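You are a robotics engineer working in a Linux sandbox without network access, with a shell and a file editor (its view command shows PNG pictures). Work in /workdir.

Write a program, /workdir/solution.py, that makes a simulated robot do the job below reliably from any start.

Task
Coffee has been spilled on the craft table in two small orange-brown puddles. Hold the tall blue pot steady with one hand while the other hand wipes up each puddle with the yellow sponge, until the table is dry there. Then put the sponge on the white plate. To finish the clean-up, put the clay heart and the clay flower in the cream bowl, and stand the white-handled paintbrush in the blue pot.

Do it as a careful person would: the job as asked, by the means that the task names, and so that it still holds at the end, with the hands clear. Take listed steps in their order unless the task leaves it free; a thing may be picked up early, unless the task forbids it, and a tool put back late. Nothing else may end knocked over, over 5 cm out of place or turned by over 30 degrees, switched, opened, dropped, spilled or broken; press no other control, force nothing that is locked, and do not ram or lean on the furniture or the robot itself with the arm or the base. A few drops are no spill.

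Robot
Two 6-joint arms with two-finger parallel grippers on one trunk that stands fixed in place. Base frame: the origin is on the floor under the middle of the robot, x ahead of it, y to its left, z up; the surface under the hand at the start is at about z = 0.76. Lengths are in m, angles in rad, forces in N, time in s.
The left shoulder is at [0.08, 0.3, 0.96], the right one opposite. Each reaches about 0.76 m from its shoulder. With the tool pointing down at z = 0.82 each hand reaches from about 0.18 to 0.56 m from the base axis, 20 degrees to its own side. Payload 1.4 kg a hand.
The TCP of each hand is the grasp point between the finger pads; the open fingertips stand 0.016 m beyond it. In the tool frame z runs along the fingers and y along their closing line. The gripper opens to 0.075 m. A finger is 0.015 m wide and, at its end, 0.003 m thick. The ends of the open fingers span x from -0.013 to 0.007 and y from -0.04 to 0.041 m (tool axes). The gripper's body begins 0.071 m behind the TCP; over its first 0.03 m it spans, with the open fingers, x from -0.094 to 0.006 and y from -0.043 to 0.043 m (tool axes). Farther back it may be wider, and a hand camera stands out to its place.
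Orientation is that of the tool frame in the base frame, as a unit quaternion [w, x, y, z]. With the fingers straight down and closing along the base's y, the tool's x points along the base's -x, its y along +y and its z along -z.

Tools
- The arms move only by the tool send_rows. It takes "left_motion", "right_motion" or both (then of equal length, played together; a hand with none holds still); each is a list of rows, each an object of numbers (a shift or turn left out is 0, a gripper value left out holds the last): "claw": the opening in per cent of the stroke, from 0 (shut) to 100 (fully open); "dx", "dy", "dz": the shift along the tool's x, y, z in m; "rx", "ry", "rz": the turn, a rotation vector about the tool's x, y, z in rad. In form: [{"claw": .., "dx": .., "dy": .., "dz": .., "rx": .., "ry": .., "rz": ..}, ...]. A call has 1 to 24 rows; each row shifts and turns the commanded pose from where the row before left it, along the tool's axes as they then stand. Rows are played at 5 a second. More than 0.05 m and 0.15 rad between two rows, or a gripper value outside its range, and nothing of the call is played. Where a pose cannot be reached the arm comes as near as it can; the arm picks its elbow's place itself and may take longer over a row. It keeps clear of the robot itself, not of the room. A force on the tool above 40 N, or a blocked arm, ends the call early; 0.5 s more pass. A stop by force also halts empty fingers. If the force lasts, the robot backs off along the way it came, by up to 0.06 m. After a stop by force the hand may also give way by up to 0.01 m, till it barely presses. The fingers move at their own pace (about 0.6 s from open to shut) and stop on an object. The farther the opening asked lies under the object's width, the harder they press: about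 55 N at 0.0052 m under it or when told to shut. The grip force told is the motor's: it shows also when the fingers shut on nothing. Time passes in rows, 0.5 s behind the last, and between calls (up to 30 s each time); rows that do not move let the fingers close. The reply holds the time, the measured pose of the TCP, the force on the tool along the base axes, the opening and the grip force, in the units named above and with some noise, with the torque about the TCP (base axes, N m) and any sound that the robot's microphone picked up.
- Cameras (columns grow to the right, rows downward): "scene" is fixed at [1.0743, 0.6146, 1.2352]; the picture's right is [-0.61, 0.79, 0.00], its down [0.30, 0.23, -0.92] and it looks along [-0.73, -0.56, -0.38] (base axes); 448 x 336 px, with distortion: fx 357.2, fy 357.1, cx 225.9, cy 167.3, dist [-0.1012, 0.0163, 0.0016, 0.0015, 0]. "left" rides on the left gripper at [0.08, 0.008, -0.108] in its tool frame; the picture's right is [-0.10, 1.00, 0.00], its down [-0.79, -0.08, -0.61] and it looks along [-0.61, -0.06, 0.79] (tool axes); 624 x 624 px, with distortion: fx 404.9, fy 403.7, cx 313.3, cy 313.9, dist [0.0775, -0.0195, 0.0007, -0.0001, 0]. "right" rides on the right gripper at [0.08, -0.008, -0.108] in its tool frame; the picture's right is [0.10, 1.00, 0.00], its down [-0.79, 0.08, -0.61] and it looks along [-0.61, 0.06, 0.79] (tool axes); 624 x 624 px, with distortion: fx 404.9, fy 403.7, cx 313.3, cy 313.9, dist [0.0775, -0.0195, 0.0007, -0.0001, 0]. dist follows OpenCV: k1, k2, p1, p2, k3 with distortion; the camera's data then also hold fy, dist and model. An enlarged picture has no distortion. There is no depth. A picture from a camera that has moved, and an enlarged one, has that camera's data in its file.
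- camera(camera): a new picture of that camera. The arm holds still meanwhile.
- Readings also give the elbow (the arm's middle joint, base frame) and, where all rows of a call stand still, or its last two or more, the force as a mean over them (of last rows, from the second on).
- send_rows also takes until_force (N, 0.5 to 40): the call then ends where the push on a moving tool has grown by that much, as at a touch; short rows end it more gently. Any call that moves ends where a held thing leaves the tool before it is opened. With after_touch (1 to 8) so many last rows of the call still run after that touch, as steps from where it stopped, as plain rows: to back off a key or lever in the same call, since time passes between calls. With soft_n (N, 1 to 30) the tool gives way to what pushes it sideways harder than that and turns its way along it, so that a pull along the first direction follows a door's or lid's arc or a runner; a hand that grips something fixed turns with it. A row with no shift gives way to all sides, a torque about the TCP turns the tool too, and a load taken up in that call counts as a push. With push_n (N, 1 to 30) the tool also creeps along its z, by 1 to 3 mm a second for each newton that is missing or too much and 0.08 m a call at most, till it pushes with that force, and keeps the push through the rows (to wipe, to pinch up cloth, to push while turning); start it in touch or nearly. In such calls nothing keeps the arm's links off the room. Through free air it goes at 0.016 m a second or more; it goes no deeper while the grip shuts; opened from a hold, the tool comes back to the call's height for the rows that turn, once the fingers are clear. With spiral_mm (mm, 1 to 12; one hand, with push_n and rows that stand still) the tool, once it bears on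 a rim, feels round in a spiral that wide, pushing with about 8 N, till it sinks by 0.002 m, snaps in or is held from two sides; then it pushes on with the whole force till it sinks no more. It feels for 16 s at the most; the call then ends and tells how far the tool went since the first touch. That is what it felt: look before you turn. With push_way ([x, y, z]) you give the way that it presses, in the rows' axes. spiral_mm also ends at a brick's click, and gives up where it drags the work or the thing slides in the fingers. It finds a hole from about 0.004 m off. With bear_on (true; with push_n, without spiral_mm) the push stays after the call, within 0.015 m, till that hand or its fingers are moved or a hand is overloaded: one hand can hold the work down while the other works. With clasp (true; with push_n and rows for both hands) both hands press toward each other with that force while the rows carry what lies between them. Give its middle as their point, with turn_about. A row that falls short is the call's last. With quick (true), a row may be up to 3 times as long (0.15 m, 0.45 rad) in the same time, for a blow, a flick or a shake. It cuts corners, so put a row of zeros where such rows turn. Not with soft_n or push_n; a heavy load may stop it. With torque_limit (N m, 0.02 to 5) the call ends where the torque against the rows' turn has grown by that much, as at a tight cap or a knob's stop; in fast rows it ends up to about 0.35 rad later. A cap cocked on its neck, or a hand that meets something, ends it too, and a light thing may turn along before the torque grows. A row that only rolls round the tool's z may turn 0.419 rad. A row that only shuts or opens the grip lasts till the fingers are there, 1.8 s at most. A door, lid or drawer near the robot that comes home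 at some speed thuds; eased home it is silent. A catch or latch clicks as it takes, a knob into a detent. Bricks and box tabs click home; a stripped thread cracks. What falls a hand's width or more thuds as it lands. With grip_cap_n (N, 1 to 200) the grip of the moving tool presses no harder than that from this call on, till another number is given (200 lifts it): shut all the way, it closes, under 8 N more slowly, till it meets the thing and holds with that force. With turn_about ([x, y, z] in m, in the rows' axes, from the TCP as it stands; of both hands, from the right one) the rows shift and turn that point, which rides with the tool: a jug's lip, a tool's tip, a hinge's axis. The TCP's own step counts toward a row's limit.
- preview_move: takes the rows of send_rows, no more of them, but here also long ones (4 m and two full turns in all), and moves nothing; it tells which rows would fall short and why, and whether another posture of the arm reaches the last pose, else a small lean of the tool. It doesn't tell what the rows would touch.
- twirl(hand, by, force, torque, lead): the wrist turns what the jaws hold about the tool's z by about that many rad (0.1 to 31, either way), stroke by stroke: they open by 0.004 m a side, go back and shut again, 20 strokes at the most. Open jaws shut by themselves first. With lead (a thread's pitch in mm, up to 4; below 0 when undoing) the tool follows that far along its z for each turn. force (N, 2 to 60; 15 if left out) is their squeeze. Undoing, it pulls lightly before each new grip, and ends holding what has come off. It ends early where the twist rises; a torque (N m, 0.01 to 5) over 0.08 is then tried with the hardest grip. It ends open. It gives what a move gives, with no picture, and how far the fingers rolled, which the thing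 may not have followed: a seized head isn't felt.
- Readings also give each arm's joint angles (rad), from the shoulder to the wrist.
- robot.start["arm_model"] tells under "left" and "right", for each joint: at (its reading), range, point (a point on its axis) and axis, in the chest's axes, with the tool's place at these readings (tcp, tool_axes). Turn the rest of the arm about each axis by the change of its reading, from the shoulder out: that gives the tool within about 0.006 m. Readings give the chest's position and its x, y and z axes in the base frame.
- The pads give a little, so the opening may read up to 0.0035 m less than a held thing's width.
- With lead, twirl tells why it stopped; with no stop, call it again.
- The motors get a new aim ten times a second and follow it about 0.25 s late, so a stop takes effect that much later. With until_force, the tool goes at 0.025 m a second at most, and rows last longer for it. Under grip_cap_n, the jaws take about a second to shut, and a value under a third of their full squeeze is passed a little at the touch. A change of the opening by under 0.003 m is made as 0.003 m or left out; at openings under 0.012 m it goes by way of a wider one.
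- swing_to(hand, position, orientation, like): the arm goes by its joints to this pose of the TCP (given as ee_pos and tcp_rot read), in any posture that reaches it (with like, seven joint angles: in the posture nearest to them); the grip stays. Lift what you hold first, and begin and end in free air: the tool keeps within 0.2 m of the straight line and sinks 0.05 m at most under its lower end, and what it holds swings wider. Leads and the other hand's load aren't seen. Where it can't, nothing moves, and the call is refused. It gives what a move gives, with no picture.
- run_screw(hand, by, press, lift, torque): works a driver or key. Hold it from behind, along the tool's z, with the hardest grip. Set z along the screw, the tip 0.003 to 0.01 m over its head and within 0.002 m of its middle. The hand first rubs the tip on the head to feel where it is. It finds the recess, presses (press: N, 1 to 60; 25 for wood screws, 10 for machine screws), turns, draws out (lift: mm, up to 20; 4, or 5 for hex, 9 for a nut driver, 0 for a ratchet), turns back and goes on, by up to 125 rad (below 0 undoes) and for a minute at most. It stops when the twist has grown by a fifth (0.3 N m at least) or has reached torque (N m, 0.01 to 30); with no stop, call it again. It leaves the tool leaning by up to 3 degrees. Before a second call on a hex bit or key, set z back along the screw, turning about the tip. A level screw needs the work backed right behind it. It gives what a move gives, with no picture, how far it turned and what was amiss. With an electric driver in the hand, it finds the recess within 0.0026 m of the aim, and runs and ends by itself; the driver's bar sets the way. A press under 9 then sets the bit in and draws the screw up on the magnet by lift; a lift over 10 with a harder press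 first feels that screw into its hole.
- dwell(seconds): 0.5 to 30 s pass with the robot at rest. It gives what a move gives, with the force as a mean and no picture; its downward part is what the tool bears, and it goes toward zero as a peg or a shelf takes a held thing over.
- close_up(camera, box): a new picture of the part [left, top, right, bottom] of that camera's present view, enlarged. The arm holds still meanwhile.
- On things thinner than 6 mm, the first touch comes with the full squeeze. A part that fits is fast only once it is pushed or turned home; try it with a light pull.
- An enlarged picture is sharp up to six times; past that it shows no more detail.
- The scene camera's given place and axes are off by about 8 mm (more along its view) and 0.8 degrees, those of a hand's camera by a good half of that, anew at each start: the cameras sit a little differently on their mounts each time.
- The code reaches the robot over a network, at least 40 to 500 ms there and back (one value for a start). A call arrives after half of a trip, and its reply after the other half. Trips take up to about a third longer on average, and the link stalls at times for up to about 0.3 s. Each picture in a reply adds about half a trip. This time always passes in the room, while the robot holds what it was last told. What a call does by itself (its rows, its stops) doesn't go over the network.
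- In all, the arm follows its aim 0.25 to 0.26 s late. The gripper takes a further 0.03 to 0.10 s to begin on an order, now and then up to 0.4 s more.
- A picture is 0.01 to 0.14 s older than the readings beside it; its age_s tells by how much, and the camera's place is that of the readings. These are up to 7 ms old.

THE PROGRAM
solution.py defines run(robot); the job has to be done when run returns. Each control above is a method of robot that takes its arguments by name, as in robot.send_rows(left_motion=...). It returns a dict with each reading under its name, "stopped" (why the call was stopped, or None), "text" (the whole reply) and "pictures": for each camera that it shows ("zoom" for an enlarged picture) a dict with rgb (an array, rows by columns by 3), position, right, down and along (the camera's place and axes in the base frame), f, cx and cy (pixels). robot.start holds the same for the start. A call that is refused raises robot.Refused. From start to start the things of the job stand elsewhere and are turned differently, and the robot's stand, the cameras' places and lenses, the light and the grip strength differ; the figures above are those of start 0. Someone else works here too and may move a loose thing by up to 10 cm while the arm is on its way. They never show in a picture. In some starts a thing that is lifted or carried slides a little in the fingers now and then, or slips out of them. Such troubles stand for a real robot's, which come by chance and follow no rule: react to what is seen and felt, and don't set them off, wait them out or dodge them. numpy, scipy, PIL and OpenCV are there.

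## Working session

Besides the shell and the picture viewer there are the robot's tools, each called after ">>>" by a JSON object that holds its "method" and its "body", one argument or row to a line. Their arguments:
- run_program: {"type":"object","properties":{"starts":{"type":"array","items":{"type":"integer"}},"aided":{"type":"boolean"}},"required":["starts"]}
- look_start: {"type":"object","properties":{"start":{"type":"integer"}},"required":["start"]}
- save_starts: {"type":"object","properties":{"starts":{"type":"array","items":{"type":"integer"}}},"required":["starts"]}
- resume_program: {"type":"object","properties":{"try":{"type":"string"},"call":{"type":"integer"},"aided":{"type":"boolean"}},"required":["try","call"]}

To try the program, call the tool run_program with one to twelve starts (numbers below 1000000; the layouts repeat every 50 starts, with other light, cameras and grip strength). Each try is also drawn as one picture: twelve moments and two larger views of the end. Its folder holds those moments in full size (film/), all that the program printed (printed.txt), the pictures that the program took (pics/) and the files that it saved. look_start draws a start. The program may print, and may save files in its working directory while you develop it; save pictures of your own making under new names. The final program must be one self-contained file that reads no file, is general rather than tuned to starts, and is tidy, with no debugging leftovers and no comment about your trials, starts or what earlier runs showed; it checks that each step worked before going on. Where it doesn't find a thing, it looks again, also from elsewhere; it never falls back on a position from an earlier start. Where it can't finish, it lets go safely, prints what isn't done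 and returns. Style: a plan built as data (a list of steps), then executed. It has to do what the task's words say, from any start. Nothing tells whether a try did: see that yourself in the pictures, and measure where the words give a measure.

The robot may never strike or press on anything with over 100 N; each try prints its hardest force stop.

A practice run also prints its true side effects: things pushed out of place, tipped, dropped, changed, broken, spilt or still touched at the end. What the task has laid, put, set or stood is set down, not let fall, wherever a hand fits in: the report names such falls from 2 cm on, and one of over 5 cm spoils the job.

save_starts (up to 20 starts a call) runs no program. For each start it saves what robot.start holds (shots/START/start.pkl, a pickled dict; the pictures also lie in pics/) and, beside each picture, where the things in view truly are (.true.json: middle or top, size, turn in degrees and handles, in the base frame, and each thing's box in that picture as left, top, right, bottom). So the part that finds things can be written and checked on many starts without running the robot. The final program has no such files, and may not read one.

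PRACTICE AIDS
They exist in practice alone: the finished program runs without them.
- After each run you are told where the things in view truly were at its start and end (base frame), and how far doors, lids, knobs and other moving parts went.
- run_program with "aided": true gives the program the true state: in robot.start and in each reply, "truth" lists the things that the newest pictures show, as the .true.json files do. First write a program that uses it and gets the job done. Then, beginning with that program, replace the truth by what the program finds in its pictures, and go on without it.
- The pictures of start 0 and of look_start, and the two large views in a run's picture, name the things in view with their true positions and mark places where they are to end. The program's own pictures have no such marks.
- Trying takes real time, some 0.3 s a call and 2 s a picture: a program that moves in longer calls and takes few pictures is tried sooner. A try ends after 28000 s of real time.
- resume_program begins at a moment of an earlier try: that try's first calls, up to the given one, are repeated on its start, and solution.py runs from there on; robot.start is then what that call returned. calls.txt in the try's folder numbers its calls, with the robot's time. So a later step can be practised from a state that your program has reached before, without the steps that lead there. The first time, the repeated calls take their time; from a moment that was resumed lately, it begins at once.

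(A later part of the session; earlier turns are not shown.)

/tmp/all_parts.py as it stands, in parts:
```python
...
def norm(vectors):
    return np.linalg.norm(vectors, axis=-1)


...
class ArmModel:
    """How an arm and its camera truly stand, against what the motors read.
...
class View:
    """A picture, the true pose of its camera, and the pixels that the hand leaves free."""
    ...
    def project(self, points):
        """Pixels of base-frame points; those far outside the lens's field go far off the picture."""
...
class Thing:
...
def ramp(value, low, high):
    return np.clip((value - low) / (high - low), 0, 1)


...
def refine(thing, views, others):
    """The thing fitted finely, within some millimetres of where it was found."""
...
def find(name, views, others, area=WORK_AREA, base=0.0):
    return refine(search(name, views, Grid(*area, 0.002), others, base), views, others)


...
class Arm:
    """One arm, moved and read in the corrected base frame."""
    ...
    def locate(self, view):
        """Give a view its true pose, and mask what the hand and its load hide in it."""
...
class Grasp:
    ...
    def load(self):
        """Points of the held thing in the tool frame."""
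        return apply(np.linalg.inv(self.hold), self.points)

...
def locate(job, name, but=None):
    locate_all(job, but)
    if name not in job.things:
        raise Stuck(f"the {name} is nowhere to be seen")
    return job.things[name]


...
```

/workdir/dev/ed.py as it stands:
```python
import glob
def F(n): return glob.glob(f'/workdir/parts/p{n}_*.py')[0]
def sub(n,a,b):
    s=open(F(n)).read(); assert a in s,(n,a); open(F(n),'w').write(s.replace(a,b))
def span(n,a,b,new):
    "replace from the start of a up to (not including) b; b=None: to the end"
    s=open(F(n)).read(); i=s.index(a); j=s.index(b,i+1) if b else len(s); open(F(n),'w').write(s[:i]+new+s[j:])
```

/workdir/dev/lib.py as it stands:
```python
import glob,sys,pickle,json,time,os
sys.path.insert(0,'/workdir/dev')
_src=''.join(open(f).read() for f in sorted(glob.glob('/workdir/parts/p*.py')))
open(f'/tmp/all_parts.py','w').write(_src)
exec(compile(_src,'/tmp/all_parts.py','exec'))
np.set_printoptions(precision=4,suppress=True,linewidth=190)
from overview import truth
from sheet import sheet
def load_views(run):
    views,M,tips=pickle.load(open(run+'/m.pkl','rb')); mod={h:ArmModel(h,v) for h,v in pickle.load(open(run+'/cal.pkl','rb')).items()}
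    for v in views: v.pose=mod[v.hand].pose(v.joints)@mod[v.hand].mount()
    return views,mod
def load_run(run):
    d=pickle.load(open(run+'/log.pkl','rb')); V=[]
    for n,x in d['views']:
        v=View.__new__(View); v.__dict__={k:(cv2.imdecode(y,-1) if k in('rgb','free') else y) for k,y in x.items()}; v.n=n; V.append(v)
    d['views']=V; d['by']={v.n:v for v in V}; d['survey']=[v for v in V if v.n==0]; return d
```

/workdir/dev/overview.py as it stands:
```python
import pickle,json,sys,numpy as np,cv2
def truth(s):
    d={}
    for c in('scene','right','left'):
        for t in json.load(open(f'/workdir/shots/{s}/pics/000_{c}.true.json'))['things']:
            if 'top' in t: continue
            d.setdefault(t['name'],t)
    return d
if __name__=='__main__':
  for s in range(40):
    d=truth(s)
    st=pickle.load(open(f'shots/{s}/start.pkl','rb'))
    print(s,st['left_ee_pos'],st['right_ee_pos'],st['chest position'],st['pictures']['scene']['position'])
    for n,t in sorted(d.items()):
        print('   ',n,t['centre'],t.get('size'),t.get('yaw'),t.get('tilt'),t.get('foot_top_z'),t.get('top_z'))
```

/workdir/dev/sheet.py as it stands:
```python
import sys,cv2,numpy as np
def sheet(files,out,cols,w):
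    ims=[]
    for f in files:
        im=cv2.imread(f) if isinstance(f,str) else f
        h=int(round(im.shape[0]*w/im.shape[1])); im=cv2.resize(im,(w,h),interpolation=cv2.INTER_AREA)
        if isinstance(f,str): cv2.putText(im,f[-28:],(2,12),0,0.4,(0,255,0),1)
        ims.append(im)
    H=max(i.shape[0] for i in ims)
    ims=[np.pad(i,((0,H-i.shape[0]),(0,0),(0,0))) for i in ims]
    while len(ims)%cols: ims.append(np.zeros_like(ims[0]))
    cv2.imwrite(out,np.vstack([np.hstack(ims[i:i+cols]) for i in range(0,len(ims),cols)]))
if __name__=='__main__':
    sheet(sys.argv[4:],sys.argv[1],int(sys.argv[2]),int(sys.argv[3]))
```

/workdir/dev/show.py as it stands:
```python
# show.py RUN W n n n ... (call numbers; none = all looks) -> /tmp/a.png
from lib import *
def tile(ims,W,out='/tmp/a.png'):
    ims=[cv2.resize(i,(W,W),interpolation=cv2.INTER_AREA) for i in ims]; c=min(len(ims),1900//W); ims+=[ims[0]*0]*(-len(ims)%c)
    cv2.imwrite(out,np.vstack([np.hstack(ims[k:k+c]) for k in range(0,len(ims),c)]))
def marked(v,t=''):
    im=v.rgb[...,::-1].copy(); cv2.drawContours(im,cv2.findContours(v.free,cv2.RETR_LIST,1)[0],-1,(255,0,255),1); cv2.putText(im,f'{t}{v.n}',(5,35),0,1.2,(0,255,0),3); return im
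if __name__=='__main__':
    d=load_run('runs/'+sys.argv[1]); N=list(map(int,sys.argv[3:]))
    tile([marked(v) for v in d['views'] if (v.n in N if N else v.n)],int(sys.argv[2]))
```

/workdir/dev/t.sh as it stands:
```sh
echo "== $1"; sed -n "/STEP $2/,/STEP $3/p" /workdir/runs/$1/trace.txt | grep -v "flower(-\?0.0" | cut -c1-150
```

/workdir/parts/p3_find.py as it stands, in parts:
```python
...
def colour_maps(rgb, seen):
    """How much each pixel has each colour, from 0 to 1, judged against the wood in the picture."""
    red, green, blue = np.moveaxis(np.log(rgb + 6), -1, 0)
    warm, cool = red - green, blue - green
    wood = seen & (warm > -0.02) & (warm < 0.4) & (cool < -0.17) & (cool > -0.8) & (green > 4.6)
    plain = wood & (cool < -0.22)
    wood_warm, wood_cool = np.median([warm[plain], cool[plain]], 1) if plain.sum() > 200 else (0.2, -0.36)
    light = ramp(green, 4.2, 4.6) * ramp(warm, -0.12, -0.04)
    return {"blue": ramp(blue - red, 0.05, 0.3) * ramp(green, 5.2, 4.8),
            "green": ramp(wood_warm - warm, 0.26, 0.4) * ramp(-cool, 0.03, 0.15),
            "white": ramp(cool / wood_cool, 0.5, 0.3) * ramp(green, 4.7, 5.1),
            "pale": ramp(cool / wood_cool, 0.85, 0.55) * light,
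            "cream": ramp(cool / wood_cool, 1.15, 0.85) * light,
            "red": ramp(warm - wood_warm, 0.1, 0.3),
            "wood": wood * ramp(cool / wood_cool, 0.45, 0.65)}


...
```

>>> {"method": "run_program", "body": {
  "starts": [213,216,166,116,200,201,202,203,205,206,207,208],
  "aided": true
}}

```text
start 213: the program ran to its end; ended at 500 s after 225 calls; force stops 0; side effects: none; picture: runs/033_start213/film.png
truly, at the start (base frame, m): brush pot middle [0.544, -0.135, 0.808], turned 77.0 degrees; sponge middle [0.549, 0.126, 0.776]; side plate middle [0.478, 0.426, 0.77], turned 5.0 degrees; clay heart middle [0.69, -0.225, 0.766], turned 180.0 degrees; cereal bowl middle [0.515, -0.345, 0.794], turned 80.0 degrees; clay flower middle [0.679, -0.022, 0.777], turned -74.0 degrees; flat paintbrush middle [0.537, -0.218, 0.764], turned 180.0 degrees; brush pot top [0.544, -0.135, 0.764], turned 77.0 degrees
truly, at the end (base frame, m): brush pot middle [0.545, -0.134, 0.808], turned 75.0 degrees; sponge middle [0.478, 0.43, 0.782]; side plate middle [0.478, 0.426, 0.77], turned 5.0 degrees; clay heart middle [0.515, -0.345, 0.774], turned 133.0 degrees; cereal bowl middle [0.515, -0.345, 0.794], turned 80.0 degrees; clay flower middle [0.511, -0.343, 0.798], turned -132.0 degrees; flat paintbrush middle [0.546, -0.155, 0.845], turned -92.0 degrees; brush pot top [0.545, -0.134, 0.764], turned 75.0 degrees
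truly, parts that move: left table drawer slides from 0 (shut) to 330 (open) mm: 0 at the start, 0 to 0 on the way, 0 at the end; right table drawer slides from 0 (shut) to 330 (open) mm: 0 at the start, 0 to 0 on the way, 0 at the end; silver bottle flip lid turns from 0 (shut) to 150 (open) degrees: -0 at the start, -0 to -0 on the way, -0 at the end; raw sienna bottle flip lid turns from 0 (shut) to 150 (open) degrees: 0 at the start, 0 to 0 on the way, 0 at the end
take the hands clear: row 1 steps farther than a row can; nothing moved
All done.
cpu 63 MB 392

start 216: the program ran to its end; ended at 454 s after 223 calls; force stops 0; side effects: none; picture: runs/033_start216/film.png
truly, at the start (base frame, m): brush pot middle [0.586, -0.099, 0.808], turned 167.0 degrees; sponge middle [0.545, 0.156, 0.776]; side plate middle [0.614, 0.373, 0.77], turned 64.0 degrees; clay heart middle [0.63, -0.274, 0.766], turned -139.0 degrees; cereal bowl middle [0.63, -0.413, 0.794], turned -78.0 degrees; clay flower middle [0.681, -0.13, 0.777], turned 180.0 degrees; flat paintbrush middle [0.446, -0.202, 0.764], turned -87.0 degrees; brush pot top [0.586, -0.099, 0.764], turned 167.0 degrees
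truly, at the end (base frame, m): brush pot middle [0.613, -0.005, 0.808], turned 169.0 degrees; sponge middle [0.614, 0.373, 0.782]; side plate middle [0.614, 0.373, 0.77], turned 64.0 degrees; cereal bowl middle [0.63, -0.413, 0.794], turned -78.0 degrees; clay flower middle [0.634, -0.414, 0.798], turned 133.0 degrees; flat paintbrush middle [0.634, -0.01, 0.845], turned -5.0 degrees; brush pot top [0.613, -0.005, 0.764], turned 169.0 degrees
truly, parts that move: left table drawer slides from 0 (shut) to 330 (open) mm: 0 at the start, 0 to 0 on the way, 0 at the end; right table drawer slides from 0 (shut) to 330 (open) mm: 0 at the start, 0 to 0 on the way, 0 at the end; silver bottle flip lid turns from 0 (shut) to 150 (open) degrees: -0 at the start, -0 to -0 on the way, -0 at the end
hold the pot steady: the pot is not seen where it was
hold the pot steady: the bowl is not seen where it was
hold the pot steady: the bowl is not seen where it was
hold the pot steady: the bowl is not seen where it was
hold the pot steady: the bowl is not seen where it was
hold the pot steady: the bowl is not seen where it was
hold the pot steady: the bowl is not seen where it was
hold the pot steady: the bowl is not seen where it was
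Not done: hold the pot steady; wipe the puddles dry
cpu 63 MB 372

start 166: the program ran to its end; ended at 588 s after 267 calls; force stops 0; side effects: none; picture: runs/033_start166/film.png
truly, at the start (base frame, m): brush pot middle [0.586, -0.099, 0.808], turned 167.0 degrees; sponge middle [0.545, 0.156, 0.776]; side plate middle [0.614, 0.373, 0.77], turned 64.0 degrees; clay heart middle [0.63, -0.274, 0.766], turned -139.0 degrees; cereal bowl middle [0.63, -0.413, 0.794], turned -78.0 degrees; clay flower middle [0.681, -0.13, 0.777], turned 180.0 degrees; flat paintbrush middle [0.446, -0.202, 0.764], turned -87.0 degrees; brush pot top [0.586, -0.099, 0.764], turned 167.0 degrees
truly, at the end (base frame, m): brush pot middle [0.554, -0.08, 0.808], turned 163.0 degrees; sponge middle [0.612, 0.373, 0.782]; side plate middle [0.614, 0.373, 0.77], turned 64.0 degrees; cereal bowl middle [0.63, -0.413, 0.794], turned -78.0 degrees; clay flower middle [0.635, -0.414, 0.798], turned 131.0 degrees; flat paintbrush middle [0.575, -0.079, 0.845], turned 1.0 degrees; brush pot top [0.554, -0.08, 0.764], turned 163.0 degrees
truly, parts that move: left table drawer slides from 0 (shut) to 330 (open) mm: 0 at the start, 0 to 0 on the way, 0 at the end; right table drawer slides from 0 (shut) to 330 (open) mm: 0 at the start, 0 to 0 on the way, 0 at the end; silver bottle flip lid turns from 0 (shut) to 150 (open) degrees: -0 at the start, -0 to -0 on the way, -0 at the end; raw sienna bottle flip lid turns from 0 (shut) to 150 (open) degrees: 0 at the start, 0 to 0 on the way, 0 at the end
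hold the pot steady: the pot is not seen where it was
hold the pot steady: no hold on the pot leaves room to wipe
stand the paintbrush in the pot: the brush has swivelled in the fingers
All done.
cpu 72 MB 382

start 116: the program ran to its end; ended at 482 s after 233 calls; force stops 0; side effects: none; picture: runs/033_start116/film.png
truly, at the start (base frame, m): brush pot middle [0.586, -0.099, 0.808], turned 167.0 degrees; sponge middle [0.545, 0.156, 0.776]; side plate middle [0.614, 0.373, 0.77], turned 64.0 degrees; clay heart middle [0.63, -0.274, 0.766], turned -139.0 degrees; cereal bowl middle [0.63, -0.413, 0.794], turned -78.0 degrees; clay flower middle [0.681, -0.13, 0.777], turned 180.0 degrees; flat paintbrush middle [0.446, -0.202, 0.764], turned -87.0 degrees; brush pot top [0.586, -0.099, 0.764], turned 167.0 degrees
truly, at the end (base frame, m): brush pot middle [0.559, -0.086, 0.808], turned 172.0 degrees; sponge middle [0.613, 0.377, 0.782]; side plate middle [0.614, 0.373, 0.77], turned 64.0 degrees; cereal bowl middle [0.63, -0.413, 0.794], turned -78.0 degrees; clay flower middle [0.637, -0.414, 0.798], turned 133.0 degrees; flat paintbrush middle [0.571, -0.069, 0.845], turned 63.0 degrees; brush pot top [0.559, -0.086, 0.764], turned 172.0 degrees
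truly, parts that move: left table drawer slides from 0 (shut) to 330 (open) mm: 0 at the start, 0 to 0 on the way, 0 at the end; right table drawer slides from 0 (shut) to 330 (open) mm: 0 at the start, 0 to 0 on the way, 0 at the end; raw sienna bottle flip lid turns from 0 (shut) to 150 (open) degrees: 0 at the start, 0 to 0 on the way, 0 at the end; silver bottle flip lid turns from 0 (shut) to 150 (open) degrees: -0 at the start, -0 to -0 on the way, -0 at the end; snow white bottle flip lid turns from 0 (shut) to 150 (open) degrees: -0 at the start, -0 to -0 on the way, -0 at the end
put the clay flower in the bowl: the fingers did not get round the flower
All done.
cpu 65 MB 380

start 200: the program ran to its end; ended at 418 s after 192 calls; force stops 0; side effects: none; picture: runs/033_start200/film.png
truly, at the start (base frame, m): brush pot middle [0.402, -0.208, 0.808], turned 84.0 degrees; sponge middle [0.461, 0.083, 0.776]; side plate middle [0.417, 0.313, 0.77], turned 26.0 degrees; clay heart middle [0.59, -0.275, 0.766], turned 180.0 degrees; cereal bowl middle [0.439, -0.463, 0.794], turned -68.0 degrees; clay flower middle [0.556, -0.115, 0.777], turned -118.0 degrees; flat paintbrush middle [0.397, -0.325, 0.764], turned 177.0 degrees; brush pot top [0.402, -0.208, 0.764], turned 84.0 degrees
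truly, at the end (base frame, m): brush pot middle [0.403, -0.208, 0.808], turned 83.0 degrees; sponge middle [0.419, 0.315, 0.782]; side plate middle [0.417, 0.313, 0.77], turned 26.0 degrees; clay heart middle [0.439, -0.466, 0.774], turned -178.0 degrees; cereal bowl middle [0.437, -0.465, 0.794], turned -67.0 degrees; clay flower middle [0.442, -0.469, 0.798], turned -140.0 degrees; flat paintbrush middle [0.378, -0.218, 0.854], turned -175.0 degrees; brush pot top [0.403, -0.208, 0.764], turned 83.0 degrees; right table drawer middle [0.529, -0.39, 0.653], slid to 0.0 (shut 0.0, open 0.33); tumbler middle [0.54, 0.66, 0.806], turned 180.0 degrees
truly, parts that move: left table drawer slides from 0 (shut) to 330 (open) mm: 0 at the start, 0 to 0 on the way, 0 at the end; silver bottle flip lid turns from 0 (shut) to 150 (open) degrees: -0 at the start, -0 to -0 on the way, -0 at the end; raw sienna bottle flip lid turns from 0 (shut) to 150 (open) degrees: 0 at the start, 0 to 0 on the way, 0 at the end; snow white bottle flip lid turns from 0 (shut) to 150 (open) degrees: -0 at the start, -0 to -0 on the way, -0 at the end; ivory bottle flip lid turns from 0 (shut) to 150 (open) degrees: -0 at the start, -0 to -0 on the way, -0 at the end; golden yellow bottle flip lid turns from 0 (shut) to 150 (open) degrees: 0 at the start, 0 to 0 on the way, 0 at the end; stone taupe bottle flip lid turns from 0 (shut) to 150 (open) degrees: -0 at the start, -0 to -0 on the way, -0 at the end; right table drawer slides from 0 (shut) to 330 (open) mm: 0 at the start, 0 to 0 on the way, 0 at the end
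stand the paintbrush in the pot: the brush is not seen where it was
All done.
cpu 54 MB 375

start 201: the program ran to its end; ended at 408 s after 192 calls; force stops 0; side effects: none; picture: runs/033_start201/film.png
truly, at the start (base frame, m): brush pot middle [0.469, -0.256, 0.808], turned -110.0 degrees; sponge middle [0.498, 0.09, 0.776]; side plate middle [0.544, 0.375, 0.77], turned -92.0 degrees; clay heart middle [0.64, -0.275, 0.766], turned 180.0 degrees; cereal bowl middle [0.467, -0.471, 0.794], turned 133.0 degrees; clay flower middle [0.613, -0.138, 0.777], turned -165.0 degrees; flat paintbrush middle [0.417, -0.33, 0.764], turned 179.0 degrees; brush pot top [0.469, -0.256, 0.764], turned -110.0 degrees
truly, at the end (base frame, m): brush pot middle [0.47, -0.255, 0.808], turned -109.0 degrees; sponge middle [0.546, 0.376, 0.782]; side plate middle [0.544, 0.375, 0.77], turned -92.0 degrees; clay heart middle [0.467, -0.47, 0.774], turned -111.0 degrees; cereal bowl middle [0.467, -0.473, 0.794], turned 134.0 degrees; clay flower middle [0.471, -0.477, 0.798], turned 138.0 degrees; flat paintbrush middle [0.466, -0.276, 0.845], turned -103.0 degrees; brush pot top [0.47, -0.255, 0.764], turned -109.0 degrees; right table drawer middle [0.579, -0.39, 0.653], slid to 0.0 (shut 0.0, open 0.33); left table drawer middle [0.58, 0.33, 0.653], slid to 0.0 (shut 0.0, open 0.33)
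truly, parts that move: left table drawer slides from 0 (shut) to 330 (open) mm: 0 at the start, 0 to 0 on the way, 0 at the end; right table drawer slides from 0 (shut) to 330 (open) mm: 0 at the start, 0 to 0 on the way, 0 at the end; silver bottle flip lid turns from 0 (shut) to 150 (open) degrees: -0 at the start, -0 to -0 on the way, -0 at the end; snow white bottle flip lid turns from 0 (shut) to 150 (open) degrees: -0 at the start, -0 to -0 on the way, -0 at the end; stone taupe bottle flip lid turns from 0 (shut) to 150 (open) degrees: -0 at the start, -0 to -0 on the way, -0 at the end; raw sienna bottle flip lid turns from 0 (shut) to 150 (open) degrees: 0 at the start, 0 to 0 on the way, 0 at the end
All done.
cpu 62 MB 381

start 202: the program ran to its end; ended at 386 s after 187 calls; force stops 0; side effects: none; picture: runs/033_start202/film.png
truly, at the start (base frame, m): brush pot middle [0.467, -0.101, 0.808], turned -35.0 degrees; sponge middle [0.463, 0.148, 0.776]; side plate middle [0.492, 0.347, 0.77], turned 157.0 degrees; clay heart middle [0.59, -0.225, 0.766], turned 180.0 degrees; cereal bowl middle [0.518, -0.438, 0.794], turned 139.0 degrees; clay flower middle [0.57, -0.067, 0.777], turned -178.0 degrees; flat paintbrush middle [0.358, -0.163, 0.764], turned -86.0 degrees; brush pot top [0.467, -0.101, 0.764], turned -35.0 degrees
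truly, at the end (base frame, m): brush pot middle [0.466, -0.101, 0.808], turned -34.0 degrees; sponge middle [0.491, 0.348, 0.782]; side plate middle [0.492, 0.347, 0.77], turned 157.0 degrees; cereal bowl middle [0.518, -0.438, 0.794], turned 139.0 degrees; clay flower middle [0.519, -0.437, 0.798], turned -166.0 degrees; flat paintbrush middle [0.478, -0.084, 0.845], turned 62.0 degrees; brush pot top [0.466, -0.101, 0.764], turned -34.0 degrees; right table drawer middle [0.529, -0.34, 0.653], slid to 0.0 (shut 0.0, open 0.33); left table drawer middle [0.53, 0.38, 0.653], slid to 0.0 (shut 0.0, open 0.33); red paint dish middle [0.55, -0.63, 0.773], turned 180.0 degrees; fine paintbrush middle [0.43, -0.733, 0.764], turned -89.0 degrees
truly, parts that move: left table drawer slides from 0 (shut) to 330 (open) mm: 0 at the start, 0 to 0 on the way, 0 at the end; right table drawer slides from 0 (shut) to 330 (open) mm: 0 at the start, 0 to 0 on the way, 0 at the end; silver bottle flip lid turns from 0 (shut) to 150 (open) degrees: -0 at the start, -0 to -0 on the way, -0 at the end; raw sienna bottle flip lid turns from 0 (shut) to 150 (open) degrees: 0 at the start, 0 to 0 on the way, 0 at the end
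All done.
cpu 52 MB 396

start 203: the program ran to its end; ended at 459 s after 195 calls; force stops 0; side effects: none; picture: runs/033_start203/film.png
truly, at the start (base frame, m): brush pot middle [0.565, -0.129, 0.808], turned -41.0 degrees; sponge middle [0.46, 0.152, 0.776]; side plate middle [0.413, 0.34, 0.77], turned -100.0 degrees; clay heart middle [0.59, -0.225, 0.766], turned 180.0 degrees; cereal bowl middle [0.389, -0.38, 0.794], turned -6.0 degrees; clay flower middle [0.558, -0.022, 0.777], turned 88.0 degrees; flat paintbrush middle [0.41, -0.182, 0.764], turned -156.0 degrees; brush pot top [0.565, -0.129, 0.764], turned -41.0 degrees
truly, at the end (base frame, m): brush pot middle [0.566, -0.127, 0.808], turned -44.0 degrees; sponge middle [0.413, 0.34, 0.782]; side plate middle [0.413, 0.34, 0.77], turned -100.0 degrees; clay heart middle [0.389, -0.381, 0.774], turned -180.0 degrees; cereal bowl middle [0.388, -0.381, 0.794], turned -6.0 degrees; clay flower middle [0.388, -0.38, 0.798], turned -1.0 degrees; flat paintbrush middle [0.58, -0.143, 0.845], turned -56.0 degrees; brush pot top [0.566, -0.127, 0.764], turned -44.0 degrees; right table drawer middle [0.529, -0.34, 0.653], slid to 0.0 (shut 0.0, open 0.33); red paint dish middle [0.55, -0.63, 0.773], turned 180.0 degrees; fine paintbrush middle [0.43, -0.733, 0.764], turned -89.0 degrees
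truly, parts that move: left table drawer slides from 0 (shut) to 330 (open) mm: 0 at the start, 0 to 0 on the way, 0 at the end; right table drawer slides from 0 (shut) to 330 (open) mm: 0 at the start, 0 to 0 on the way, 0 at the end; silver bottle flip lid turns from 0 (shut) to 150 (open) degrees: -0 at the start, -0 to -0 on the way, -0 at the end; raw sienna bottle flip lid turns from 0 (shut) to 150 (open) degrees: 0 at the start, 0 to 0 on the way, 0 at the end; snow white bottle flip lid turns from 0 (shut) to 150 (open) degrees: -0 at the start, -0 to -0 on the way, -0 at the end
All done.
cpu 56 MB 373

start 205: the program ran to its end; ended at 428 s after 211 calls; force stops 0; side effects: none; picture: runs/033_start205/film.png
truly, at the start (base frame, m): brush pot middle [0.468, -0.198, 0.808], turned -176.0 degrees; sponge middle [0.501, 0.108, 0.776]; side plate middle [0.462, 0.295, 0.77], turned -6.0 degrees; clay heart middle [0.64, -0.275, 0.766], turned 180.0 degrees; cereal bowl middle [0.562, -0.506, 0.794], turned -74.0 degrees; clay flower middle [0.601, -0.165, 0.777], turned 85.0 degrees; flat paintbrush middle [0.499, -0.297, 0.764], turned 153.0 degrees; brush pot top [0.468, -0.198, 0.764], turned -176.0 degrees
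truly, at the end (base frame, m): brush pot middle [0.468, -0.197, 0.808], turned -176.0 degrees; sponge middle [0.462, 0.294, 0.782]; side plate middle [0.462, 0.295, 0.77], turned -6.0 degrees; cereal bowl middle [0.562, -0.506, 0.794], turned -74.0 degrees; clay flower middle [0.565, -0.504, 0.798], turned -34.0 degrees; flat paintbrush middle [0.48, -0.179, 0.845], turned 62.0 degrees; brush pot top [0.468, -0.197, 0.764], turned -176.0 degrees; right table drawer middle [0.579, -0.39, 0.653], slid to 0.0 (shut 0.0, open 0.33)
truly, parts that move: left table drawer slides from 0 (shut) to 330 (open) mm: 0 at the start, 0 to 0 on the way, 0 at the end; right table drawer slides from 0 (shut) to 330 (open) mm: 0 at the start, 0 to 0 on the way, 0 at the end; silver bottle flip lid turns from 0 (shut) to 150 (open) degrees: -0 at the start, -0 to -0 on the way, -0 at the end; raw sienna bottle flip lid turns from 0 (shut) to 150 (open) degrees: 0 at the start, 0 to 0 on the way, 0 at the end; snow white bottle flip lid turns from 0 (shut) to 150 (open) degrees: -0 at the start, -0 to -0 on the way, -0 at the end
All done.
cpu 55 MB 397

start 206: the program ran to its end; ended at 449 s after 193 calls; force stops 0; side effects: none; picture: runs/033_start206/film.png
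truly, at the start (base frame, m): brush pot middle [0.455, -0.201, 0.808], turned -141.0 degrees; sponge middle [0.548, 0.09, 0.776]; side plate middle [0.548, 0.276, 0.77], turned 115.0 degrees; clay heart middle [0.69, -0.275, 0.766], turned 180.0 degrees; cereal bowl middle [0.542, -0.501, 0.794], turned 129.0 degrees; clay flower middle [0.66, -0.121, 0.777], turned 168.0 degrees; flat paintbrush middle [0.576, -0.36, 0.764], turned 176.0 degrees; brush pot top [0.455, -0.201, 0.764], turned -141.0 degrees
truly, at the end (base frame, m): brush pot middle [0.457, -0.2, 0.808], turned -144.0 degrees; sponge middle [0.544, 0.276, 0.782]; side plate middle [0.548, 0.276, 0.77], turned 115.0 degrees; cereal bowl middle [0.542, -0.501, 0.794], turned 129.0 degrees; clay flower middle [0.543, -0.502, 0.798], turned 180.0 degrees; flat paintbrush middle [0.451, -0.22, 0.845], turned -115.0 degrees; brush pot top [0.457, -0.2, 0.764], turned -144.0 degrees
truly, parts that move: left table drawer slides from 0 (shut) to 330 (open) mm: 0 at the start, 0 to 0 on the way, 0 at the end; right table drawer slides from 0 (shut) to 330 (open) mm: 0 at the start, 0 to 0 on the way, 0 at the end; silver bottle flip lid turns from 0 (shut) to 150 (open) degrees: -0 at the start, -0 to -0 on the way, -0 at the end; raw sienna bottle flip lid turns from 0 (shut) to 150 (open) degrees: 0 at the start, 0 to 0 on the way, 0 at the end; snow white bottle flip lid turns from 0 (shut) to 150 (open) degrees: -0 at the start, -0 to -0 on the way, -0 at the end
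stand the paintbrush in the pot: the brush is not seen where it was
All done.
cpu 52 MB 391

start 207: the program ran to its end; ended at 453 s after 212 calls; force stops 0; side effects: none; picture: runs/033_start207/film.png
truly, at the start (base frame, m): brush pot middle [0.426, -0.12, 0.808], turned -148.0 degrees; sponge middle [0.498, 0.14, 0.776]; side plate middle [0.582, 0.338, 0.77], turned 84.0 degrees; clay heart middle [0.604, -0.283, 0.766], turned -175.0 degrees; cereal bowl middle [0.521, -0.453, 0.794], turned -16.0 degrees; clay flower middle [0.629, -0.037, 0.777], turned 52.0 degrees; flat paintbrush middle [0.532, -0.142, 0.764], turned 107.0 degrees; brush pot top [0.426, -0.12, 0.764], turned -148.0 degrees; fine paintbrush middle [0.48, -0.733, 0.764], turned -89.0 degrees
truly, at the end (base frame, m): brush pot middle [0.402, -0.177, 0.808], turned -147.0 degrees; sponge middle [0.581, 0.339, 0.782]; side plate middle [0.582, 0.338, 0.77], turned 84.0 degrees; cereal bowl middle [0.521, -0.453, 0.794], turned -16.0 degrees; clay flower middle [0.519, -0.458, 0.798], turned 12.0 degrees; flat paintbrush middle [0.41, -0.158, 0.845], turned 73.0 degrees; brush pot top [0.402, -0.177, 0.764], turned -147.0 degrees; right table drawer middle [0.579, -0.34, 0.653], slid to 0.0 (shut 0.0, open 0.33)
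truly, parts that move: left table drawer slides from 0 (shut) to 330 (open) mm: 0 at the start, 0 to 0 on the way, 0 at the end; right table drawer slides from 0 (shut) to 330 (open) mm: 0 at the start, 0 to 0 on the way, 0 at the end; silver bottle flip lid turns from 0 (shut) to 150 (open) degrees: -0 at the start, -0 to -0 on the way, -0 at the end; raw sienna bottle flip lid turns from 0 (shut) to 150 (open) degrees: 0 at the start, 0 to 0 on the way, 0 at the end
hold the pot steady: the fingers did not get round the pot
hold the pot steady: the pot is not seen where it was
All done.
cpu 66 MB 398

start 208: the program ran to its end; ended at 408 s after 195 calls; force stops 0; side effects: none; picture: runs/033_start208/film.png
truly, at the start (base frame, m): brush pot middle [0.52, -0.106, 0.808], turned -37.0 degrees; sponge middle [0.548, 0.14, 0.776]; side plate middle [0.581, 0.423, 0.77], turned -53.0 degrees; clay heart middle [0.683, -0.211, 0.766], turned -38.0 degrees; cereal bowl middle [0.561, -0.377, 0.794], turned 166.0 degrees; clay flower middle [0.665, -0.065, 0.777], turned -114.0 degrees; flat paintbrush middle [0.472, -0.222, 0.764], turned 27.0 degrees; brush pot top [0.52, -0.106, 0.764], turned -37.0 degrees
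truly, at the end (base frame, m): brush pot middle [0.521, -0.1, 0.808], turned -42.0 degrees; sponge middle [0.578, 0.424, 0.782]; side plate middle [0.581, 0.423, 0.77], turned -53.0 degrees; clay heart middle [0.56, -0.376, 0.774], turned -60.0 degrees; cereal bowl middle [0.561, -0.377, 0.794], turned 166.0 degrees; clay flower middle [0.567, -0.381, 0.798], turned 158.0 degrees; flat paintbrush middle [0.541, -0.105, 0.845], turned -4.0 degrees; brush pot top [0.521, -0.1, 0.764], turned -42.0 degrees
truly, parts that move: left table drawer slides from 0 (shut) to 330 (open) mm: 0 at the start, 0 to 0 on the way, 0 at the end; right table drawer slides from 0 (shut) to 330 (open) mm: 0 at the start, 0 to 0 on the way, 0 at the end; silver bottle flip lid turns from 0 (shut) to 150 (open) degrees: -0 at the start, -0 to -0 on the way, -0 at the end; raw sienna bottle flip lid turns from 0 (shut) to 150 (open) degrees: 0 at the start, 0 to 0 on the way, 0 at the end; snow white bottle flip lid turns from 0 (shut) to 150 (open) degrees: -0 at the start, -0 to -0 on the way, -0 at the end
stand the paintbrush in the pot: the brush is not seen where it was
All done.
cpu 54 MB 380
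```

```bash
cd /workdir && sh dev/t.sh 033_start216 hold let | head -40; sh dev/t.sh 033_start213 stand zzz; tail -8 runs/033_start213/calls.txt | cut -c1-250; for r in 200 206 208; do sh dev/t.sh 033_start$r stand take | head -9; done
```

```text
== 033_start216
[39] STEP hold the pot steady
[40] grasp pot right w5 tilt30 c0.1 [-0.012 -0.031]
[43]    see pot(0.585,-0.098,0) s1.07 v1.00
[44]    TRUTH moved pot [ 0.586 -0.099  0.808] [ 0.613 -0.005  0.808] 169.0 0
hold the pot steady: the pot is not seen where it was
[51]    see pot(0.615,-0.004,0) s0.98 v0.98
[53]    see flower(0.676,-0.129,-179) s0.79 v1.00
[55]    see heart(0.627,-0.275,-140) s1.02 v1.00
hold the pot steady: the bowl is not seen where it was
[60]    see bowl(0.626,-0.413,0) s0.87 v1.00
[62]    see heart(0.627,-0.272,-139) s1.02 v1.00
hold the pot steady: the bowl is not seen where it was
[67]    see bowl(0.627,-0.413,0) s0.88 v0.83
hold the pot steady: the bowl is not seen where it was
[72]    see bowl(0.627,-0.413,0) s0.90 v0.84
hold the pot steady: the bowl is not seen where it was
[77]    see bowl(0.626,-0.413,0) s0.90 v0.82
hold the pot steady: the bowl is not seen where it was
[82]    see bowl(0.627,-0.412,0) s0.90 v0.82
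hold the pot steady: the bowl is not seen where it was
[87]    see bowl(0.627,-0.412,0) s0.88 v0.83
hold the pot steady: the bowl is not seen where it was
[89] STEP put down what is held
[96]      slide miss [1.  0.6 1.8]
[97]    inhand sponge [ 0. -1. -3.] tilt None 1 w 0.0474 at [0.504 0.179 0.777]
[97]      slide miss [ 2.7 -0.2  4.4]
[99]      slide miss [-0.1  0.6 -1.6]
[101] STEP put down what is held
[101] STEP let go of the pot
== 033_start213
[185] STEP stand the paintbrush in the pot
[186] grasp brush right w7 tilt30 c0.3 [ 0.055 -0.   ]
[189]    see brush(0.538,-0.217,-180) s0.63 v1.00
[192]    see brush(0.539,-0.222,179) s0.41 v1.00
[192]    see brush(0.370,-0.208,-8) s1.34 v0.25
[197]    held w6.0 F49.7
[198]    inhand brush [ 6. -1.  0.] tilt 2 1 w 0.006 at [ 0.502 -0.218  0.841]
[199]    inhand brush [1. 5. 0.] tilt 56 55 w 0.006 at [ 0.517 -0.189  0.939]
[200]    inhand brush [-5.  2. -3.] tilt 87 84 w 0.006 at [ 0.545 -0.136  0.971]
[202]    rod 0.27 2 0.27
[205]    rod 1.0 -4 1.0
[207]    rod 1.0 -4 1.0
[207]    see pot(0.541,-0.143,0) s0.00 v0.00
[207]    see pot(0.473,-0.003,0) s0.20 v0.83
[209]    see pot(0.545,-0.143,0) s0.97 v1.00
[211]    see pot(0.545,-0.143,0) s0.90 v1.00
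[213]    see pot(0.545,-0.143,0) s0.92 v0.98
[214]      slide miss [-0.7 -1.5  2.8]
[215]      slide miss [ 0.7 -0.8  7.3]
[217]      slide miss [-1.6 -1.2 -1.2]
[218]      slide miss [ 0.2 -0.1  0.1]
[219]    TRUTH moved brush [ 0.542 -0.15   0.859] [ 0.546 -0.155  0.845] -92.0 62
[223]    see pot(0.547,-0.137,0) s1.00 v1.00
[223]    brush score True
[223] STEP take the hands clear
take the hands clear: row 1 steps farther than a row can; nothing moved
All done.
217 482.7 s send_rows
218 483.7 s send_rows
219 485.1 s send_rows
220 486.5 s send_rows
221 489.1 s send_rows
222 493.5 s send_rows
223 493.7 s camera
224 499.6 s send_rows
== 033_start200
[148] STEP stand the paintbrush in the pot
[149] grasp brush right w7 tilt25 c0.1 [ 0.04 -0.  ]
[152]    see brush(0.396,-0.325,176) s0.93 v1.00
[153]    TRUTH moved brush [ 0.397 -0.325  0.764] [ 0.397 -0.39   0.764] 173.0 0
[156]    see brush(0.398,-0.331,176) s0.11 v1.00
[156]    see brush(0.396,-0.391,172) s1.08 v0.93
stand the paintbrush in the pot: the brush is not seen where it was
[159]    see brush(0.389,-0.391,173) s1.01 v1.00
== 033_start206
[151] STEP stand the paintbrush in the pot
[152] grasp brush right w7 tilt30 c0.2 [ 0.04 -0.  ]
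[155]    see brush(0.576,-0.360,177) s0.95 v1.00
[156]    TRUTH moved brush [ 0.576 -0.36   0.764] [ 0.564 -0.412  0.764] 173.0 0
[158]    see brush(0.587,-0.359,172) s0.15 v1.00
[158]    see brush(0.566,-0.413,172) s0.96 v0.90
stand the paintbrush in the pot: the brush is not seen where it was
[161]    see brush(0.562,-0.413,173) s1.01 v0.73
== 033_start208
[154] STEP stand the paintbrush in the pot
[155] grasp brush right w7 tilt10 c0.1 [0.032 0.   ]
[158]    see brush(0.474,-0.219,28) s0.89 v0.78
[159]    TRUTH moved brush [ 0.472 -0.222  0.764] [ 0.546 -0.283  0.764] 30.0 0
[161]    see brush(0.467,-0.212,30) s0.00 v0.69
[161]    see brush(0.586,-0.258,30) s0.73 v0.78
stand the paintbrush in the pot: the brush is not seen where it was
[164]    see brush(0.545,-0.283,31) s0.93 v1.00
```

```bash
cd /workdir && cat > /tmp/q.py <<'E'
import sys; sys.path.insert(0,'dev')
from lib import *
d=pickle.load(open('runs/033_start213/log.pkl','rb'))
for n,(name,kw,rep) in list(enumerate(d['log'],1))[-5:]:
    rows=kw.get('left_motion') or kw.get('right_motion') or []
    print(n,name,list(kw),len(rows),rep.get('left_ee_pos'),rep.get('right_ee_pos'),rep.get('left_joint angles'),rep.get('right_joint angles'))
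    print([ (round(norm(np.array([r.get(k,0) for k in('dx','dy','dz')])).item(),3),round(norm(np.array([r.get(k,0) for k in('rx','ry','rz')])).item(),3)) for r in rows])
M=[]
for f in sorted(glob.glob('runs/03*/log.pkl'))+sorted(glob.glob('runs/02*/log.pkl')):
    for name,kw,rep in pickle.load(open(f,'rb'))['log']:
        for r in kw.get('left_motion') or kw.get('right_motion') or []:
            M.append((norm(np.array([r.get(k,0) for k in('dx','dy','dz')])),norm(np.array([r.get(k,0) for k in('rx','ry','rz')]))))
print(np.percentile(M,[50,99,99.9,100],axis=0))
E
python /tmp/q.py; python dev/show.py 033_start216 600 46 48 58 65 70 75; grep -n "^\[[4-6][0-9]\]" runs/033_start216/trace.txt | head -3; grep camera runs/033_start216/calls.txt | sed -n 13,30p | awk '{printf $1" "}'
```

```text
220 send_rows ['right_motion', 'grip_cap_n'] 2 [0.4983, 0.1131, 1.1473] [0.5357, -0.1442, 0.9183] [0.15, 0.099, 0.0, 1.581, 0.555, 0.559, -1.953] [0.648, 0.77, 0.0, 1.489, 0.623, 2.56, -1.78]
[(0.0, 0.0), (0.0, 0.0)]
221 send_rows ['right_motion'] 9 [0.4983, 0.113, 1.1475] [0.4992, -0.1125, 0.9744] [0.15, 0.099, 0.0, 1.581, 0.555, 0.559, -1.953] [0.754, 0.698, 0.0, 1.361, 0.979, 2.573, -1.602]
[(0.006, 0.005), (0.006, 0.006), (0.01, 0.001), (0.01, 0.002), (0.01, 0.002), (0.01, 0.002), (0.01, 0.002), (0.01, 0.002), (0.01, 0.002)]
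222 send_rows ['right_motion'] 16 [0.4982, 0.1129, 1.148] [0.5031, -0.1604, 1.0086] [0.15, 0.098, 0.0, 1.58, 0.555, 0.559, -1.953] [0.424, 0.651, 0.0, 0.867, 1.419, 1.644, -1.381]
[(0.017, 0.0), (0.018, 0.0), (0.0, 0.0), (0.009, 0.088), (0.008, 0.088), (0.007, 0.088), (0.006, 0.088), (0.005, 0.088), (0.004, 0.088), (0.004, 0.088), (0.003, 0.087), (0.003, 0.087), (0.004, 0.087), (0.004, 0.087), (0.005, 0.086), (0.0, 0.0)]
223 camera ['camera'] 0 None None None None
[]
224 send_rows ['right_motion'] 24 [0.4981, 0.1129, 1.1484] [0.2956, -0.3551, 0.9734] [0.15, 0.098, 0.0, 1.58, 0.555, 0.559, -1.953] [-0.204, 0.009, 0.0, 1.836, 1.248, 1.621, 0.051]
[(0.016, 0.089), (0.016, 0.089), (0.015, 0.089), (0.015, 0.089), (0.015, 0.089), (0.015, 0.089), (0.014, 0.089), (0.014, 0.089), (0.014, 0.09), (0.014, 0.09), (0.013, 0.09), (0.013, 0.09), (0.013, 0.09), (0.013, 0.09), (0.012, 0.09), (0.012, 0.09), (0.012, 0.09), (0.012, 0.09), (0.012, 0.09), (0.011, 0.09), (0.011, 0.09), (0.011, 0.09), (0.011, 0.09), (0.0, 0.0)]
[[0.0094 0.024 ]
 [0.0229 0.1186]
 [0.0268 0.1275]
 [0.0409 0.137 ]]
20:[40] grasp pot right w5 tilt30 c0.1 [-0.012 -0.031]
21:[43]    see pot(0.585,-0.098,0) s1.07 v1.00
22:[44]    TRUTH moved pot [ 0.586 -0.099  0.808] [ 0.613 -0.005  0.808] 169.0 0
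32 35 43 47 51 53 55 57 60 62 64 67 69 72 74 77 79 82 Traceback (most recent call last):
  File "/workdir/dev/show.py", line 10, in <module>
    tile([marked(v) for v in d['views'] if (v.n in N if N else v.n)],int(sys.argv[2]))
    ~~~~^^^^^^^^^^^^^^^^^^^^^^^^^^^^^^^^^^^^^^^^^^^^^^^^^^^^^^^^^^^^^^^^^^^^^^^^^^^^^^
  File "/workdir/dev/show.py", line 4, in tile
    ims=[cv2.resize(i,(W,W),interpolation=cv2.INTER_AREA) for i in ims]; c=min(len(ims),1900//W); ims+=[ims[0]*0]*(-len(ims)%c)
                                                                                                        ~~~^^^
IndexError: list index out of range
```

```bash
cd /workdir && cat > /tmp/q.py <<'E'
import sys; sys.path.insert(0,'dev')
from lib import *
import types
run='runs/033_start216'
d=pickle.load(open(run+'/log.pkl','rb'))
cams=[n for n,(name,kw,rep) in enumerate(d['log'],1) if name=='camera']
P=sorted(f for f in glob.glob(run+'/pics/*.png') if '/000_' not in f); print(len(cams),len(P))
ims=[]
for n,f in zip(cams,P):
    if n in(57,64,69):
        j=json.load(open(f[:-3]+'json')); j['rgb']=cv2.imread(f)[...,::-1]; h='left' if 'left' in f else 'right'
        a=Arm.__new__(Arm); a.hand=h; a.model=ArmModel(h,d['cal'][h]); a.grasp=None; a.opening=d['log'][n-2][2][h+'_grip_width']
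        v=a.locate(View(j,h)); t=Thing('bowl',np.array([.627,-.413]),0.); o=[Thing('pot',np.array([.615,-.004]),0.)]
        here=refine(t,[v],o); best=find('bowl',[v],o,(t.xy-.174,t.xy+.174)); print(n,f,here.xy,here.fit,here.in_view,best.xy,best.fit,best.in_view)
        im=v.rgb[...,::-1].copy()
        for th,c in((here,(0,255,0)),(best,(0,0,255))):
            for p in v.project(th.rim): cv2.circle(im,tuple(np.clip(p,-999,999).astype(int).tolist()),3,c,-1)
        ims.append(im)
cv2.imwrite('/tmp/a.png',np.hstack(ims))
E
python /tmp/q.py
```

```text
61 61
57 runs/033_start216/pics/071_right.png [ 0.6288 -0.4104] 0.5209603114378166 0.18808386 [ 0.6982 -0.3184] 1.0593267044808106 0.6264022
64 runs/033_start216/pics/080_right.png [ 0.6272 -0.4098] 0.5100596792335312 0.19017288 [ 0.6986 -0.3226] 1.0640322690756518 0.6210973
69 runs/033_start216/pics/086_right.png [ 0.628  -0.4098] 0.5780580498005535 0.20075038 [ 0.6982 -0.3222] 1.044715054039792 0.61906743
```

View /tmp/a.png

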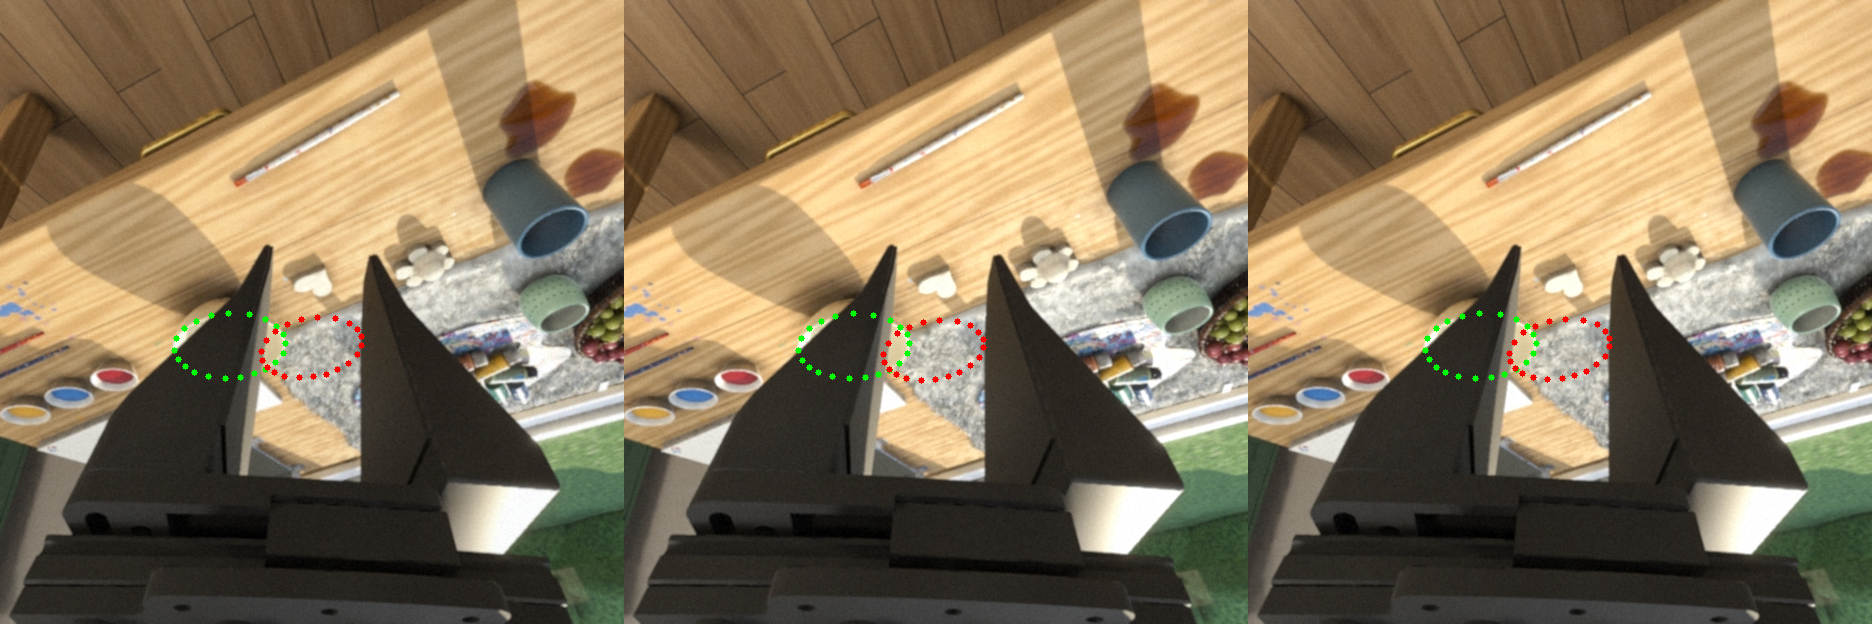

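```bash
cd /workdir && cat > /tmp/e.py <<'E'
import sys; sys.path.insert(0,'dev')
from ed import *
sub(3,'"cream": ramp(cool / wood_cool, 1.15, 0.85) * light,','"cream": ramp(cool / wood_cool, 1.15, 0.85) * ramp(cool / wood_cool, 0.1, 0.3) * light,')
E
python /tmp/e.py; cp /tmp/track.pkl /tmp/track0.pkl; export OMP_NUM_THREADS=1 OPENBLAS_NUM_THREADS=1; timeout 550 python dev/t_track.py; cat > dev/t_track2.py <<'E'
import pickle,numpy as np,sys
R=pickle.load(open(sys.argv[1],'rb'))
for k in('bowl',):
    r=[x for x in R if x[2]==k]
    for lo,hi in((.15,.3),(.3,.45),(.45,.7),(.7,1.1)):
        f=[x[4] for x in r if lo<x[3]<=hi]; print('  ',lo,hi,len(f),np.percentile(f,[0,1,5,50]).round(2))
    print('   offs',np.percentile([x[8] for x in r if x[3]>.6 and x[4]>.75],[50,90,99,100]).round(4))
    print('   false',sorted([(round(float(x[6]),2),round(float(x[5]),2),x[0],x[1]) for x in r if x[5]>.45 and x[7]>.03])[-8:])
E
python dev/t_track2.py /tmp/track0.pkl;python dev/t_track2.py /tmp/track.pkl
```

```text
48 3160
   0.15 0.3 79 [0.66 0.89 1.09 1.33]
   0.3 0.45 68 [0.97 0.98 1.06 1.37]
   0.45 0.7 223 [0.82 0.9  1.02 1.34]
   0.7 1.1 159 [1.05 1.08 1.17 1.44]
   offs [0.0035 0.0066 0.0104 0.0111]
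   false [(1.14, 0.52, '028_start159', 48), (1.14, 0.59, '032_start216', 46), (1.15, 0.55, '032_start238', 49), (1.21, 0.47, '029_start182', 140), (1.21, 0.56, '029_start183', 101), (1.21, 0.66, '028_start166', 46), (1.22, 0.49, '032_start189', 46), (1.35, 0.47, '029_start175', 46)]
   0.15 0.3 80 [0.75 0.92 1.15 1.33]
   0.3 0.45 68 [0.92 0.95 1.05 1.38]
   0.45 0.7 223 [0.93 0.97 1.08 1.35]
   0.7 1.1 159 [0.99 1.12 1.18 1.41]
   offs [0.0035 0.0067 0.0104 0.0108]
   false [(0.81, 0.65, '032_start204', 122), (0.82, 0.7, '027_start170', 140), (0.83, 0.68, '032_start222', 188), (0.83, 0.69, '027_start153', 217), (0.84, 0.64, '032_start204', 145), (0.84, 0.65, '032_start204', 134), (0.85, 0.75, '029_start183', 189), (0.87, 0.66, '028_start166', 46)]
```

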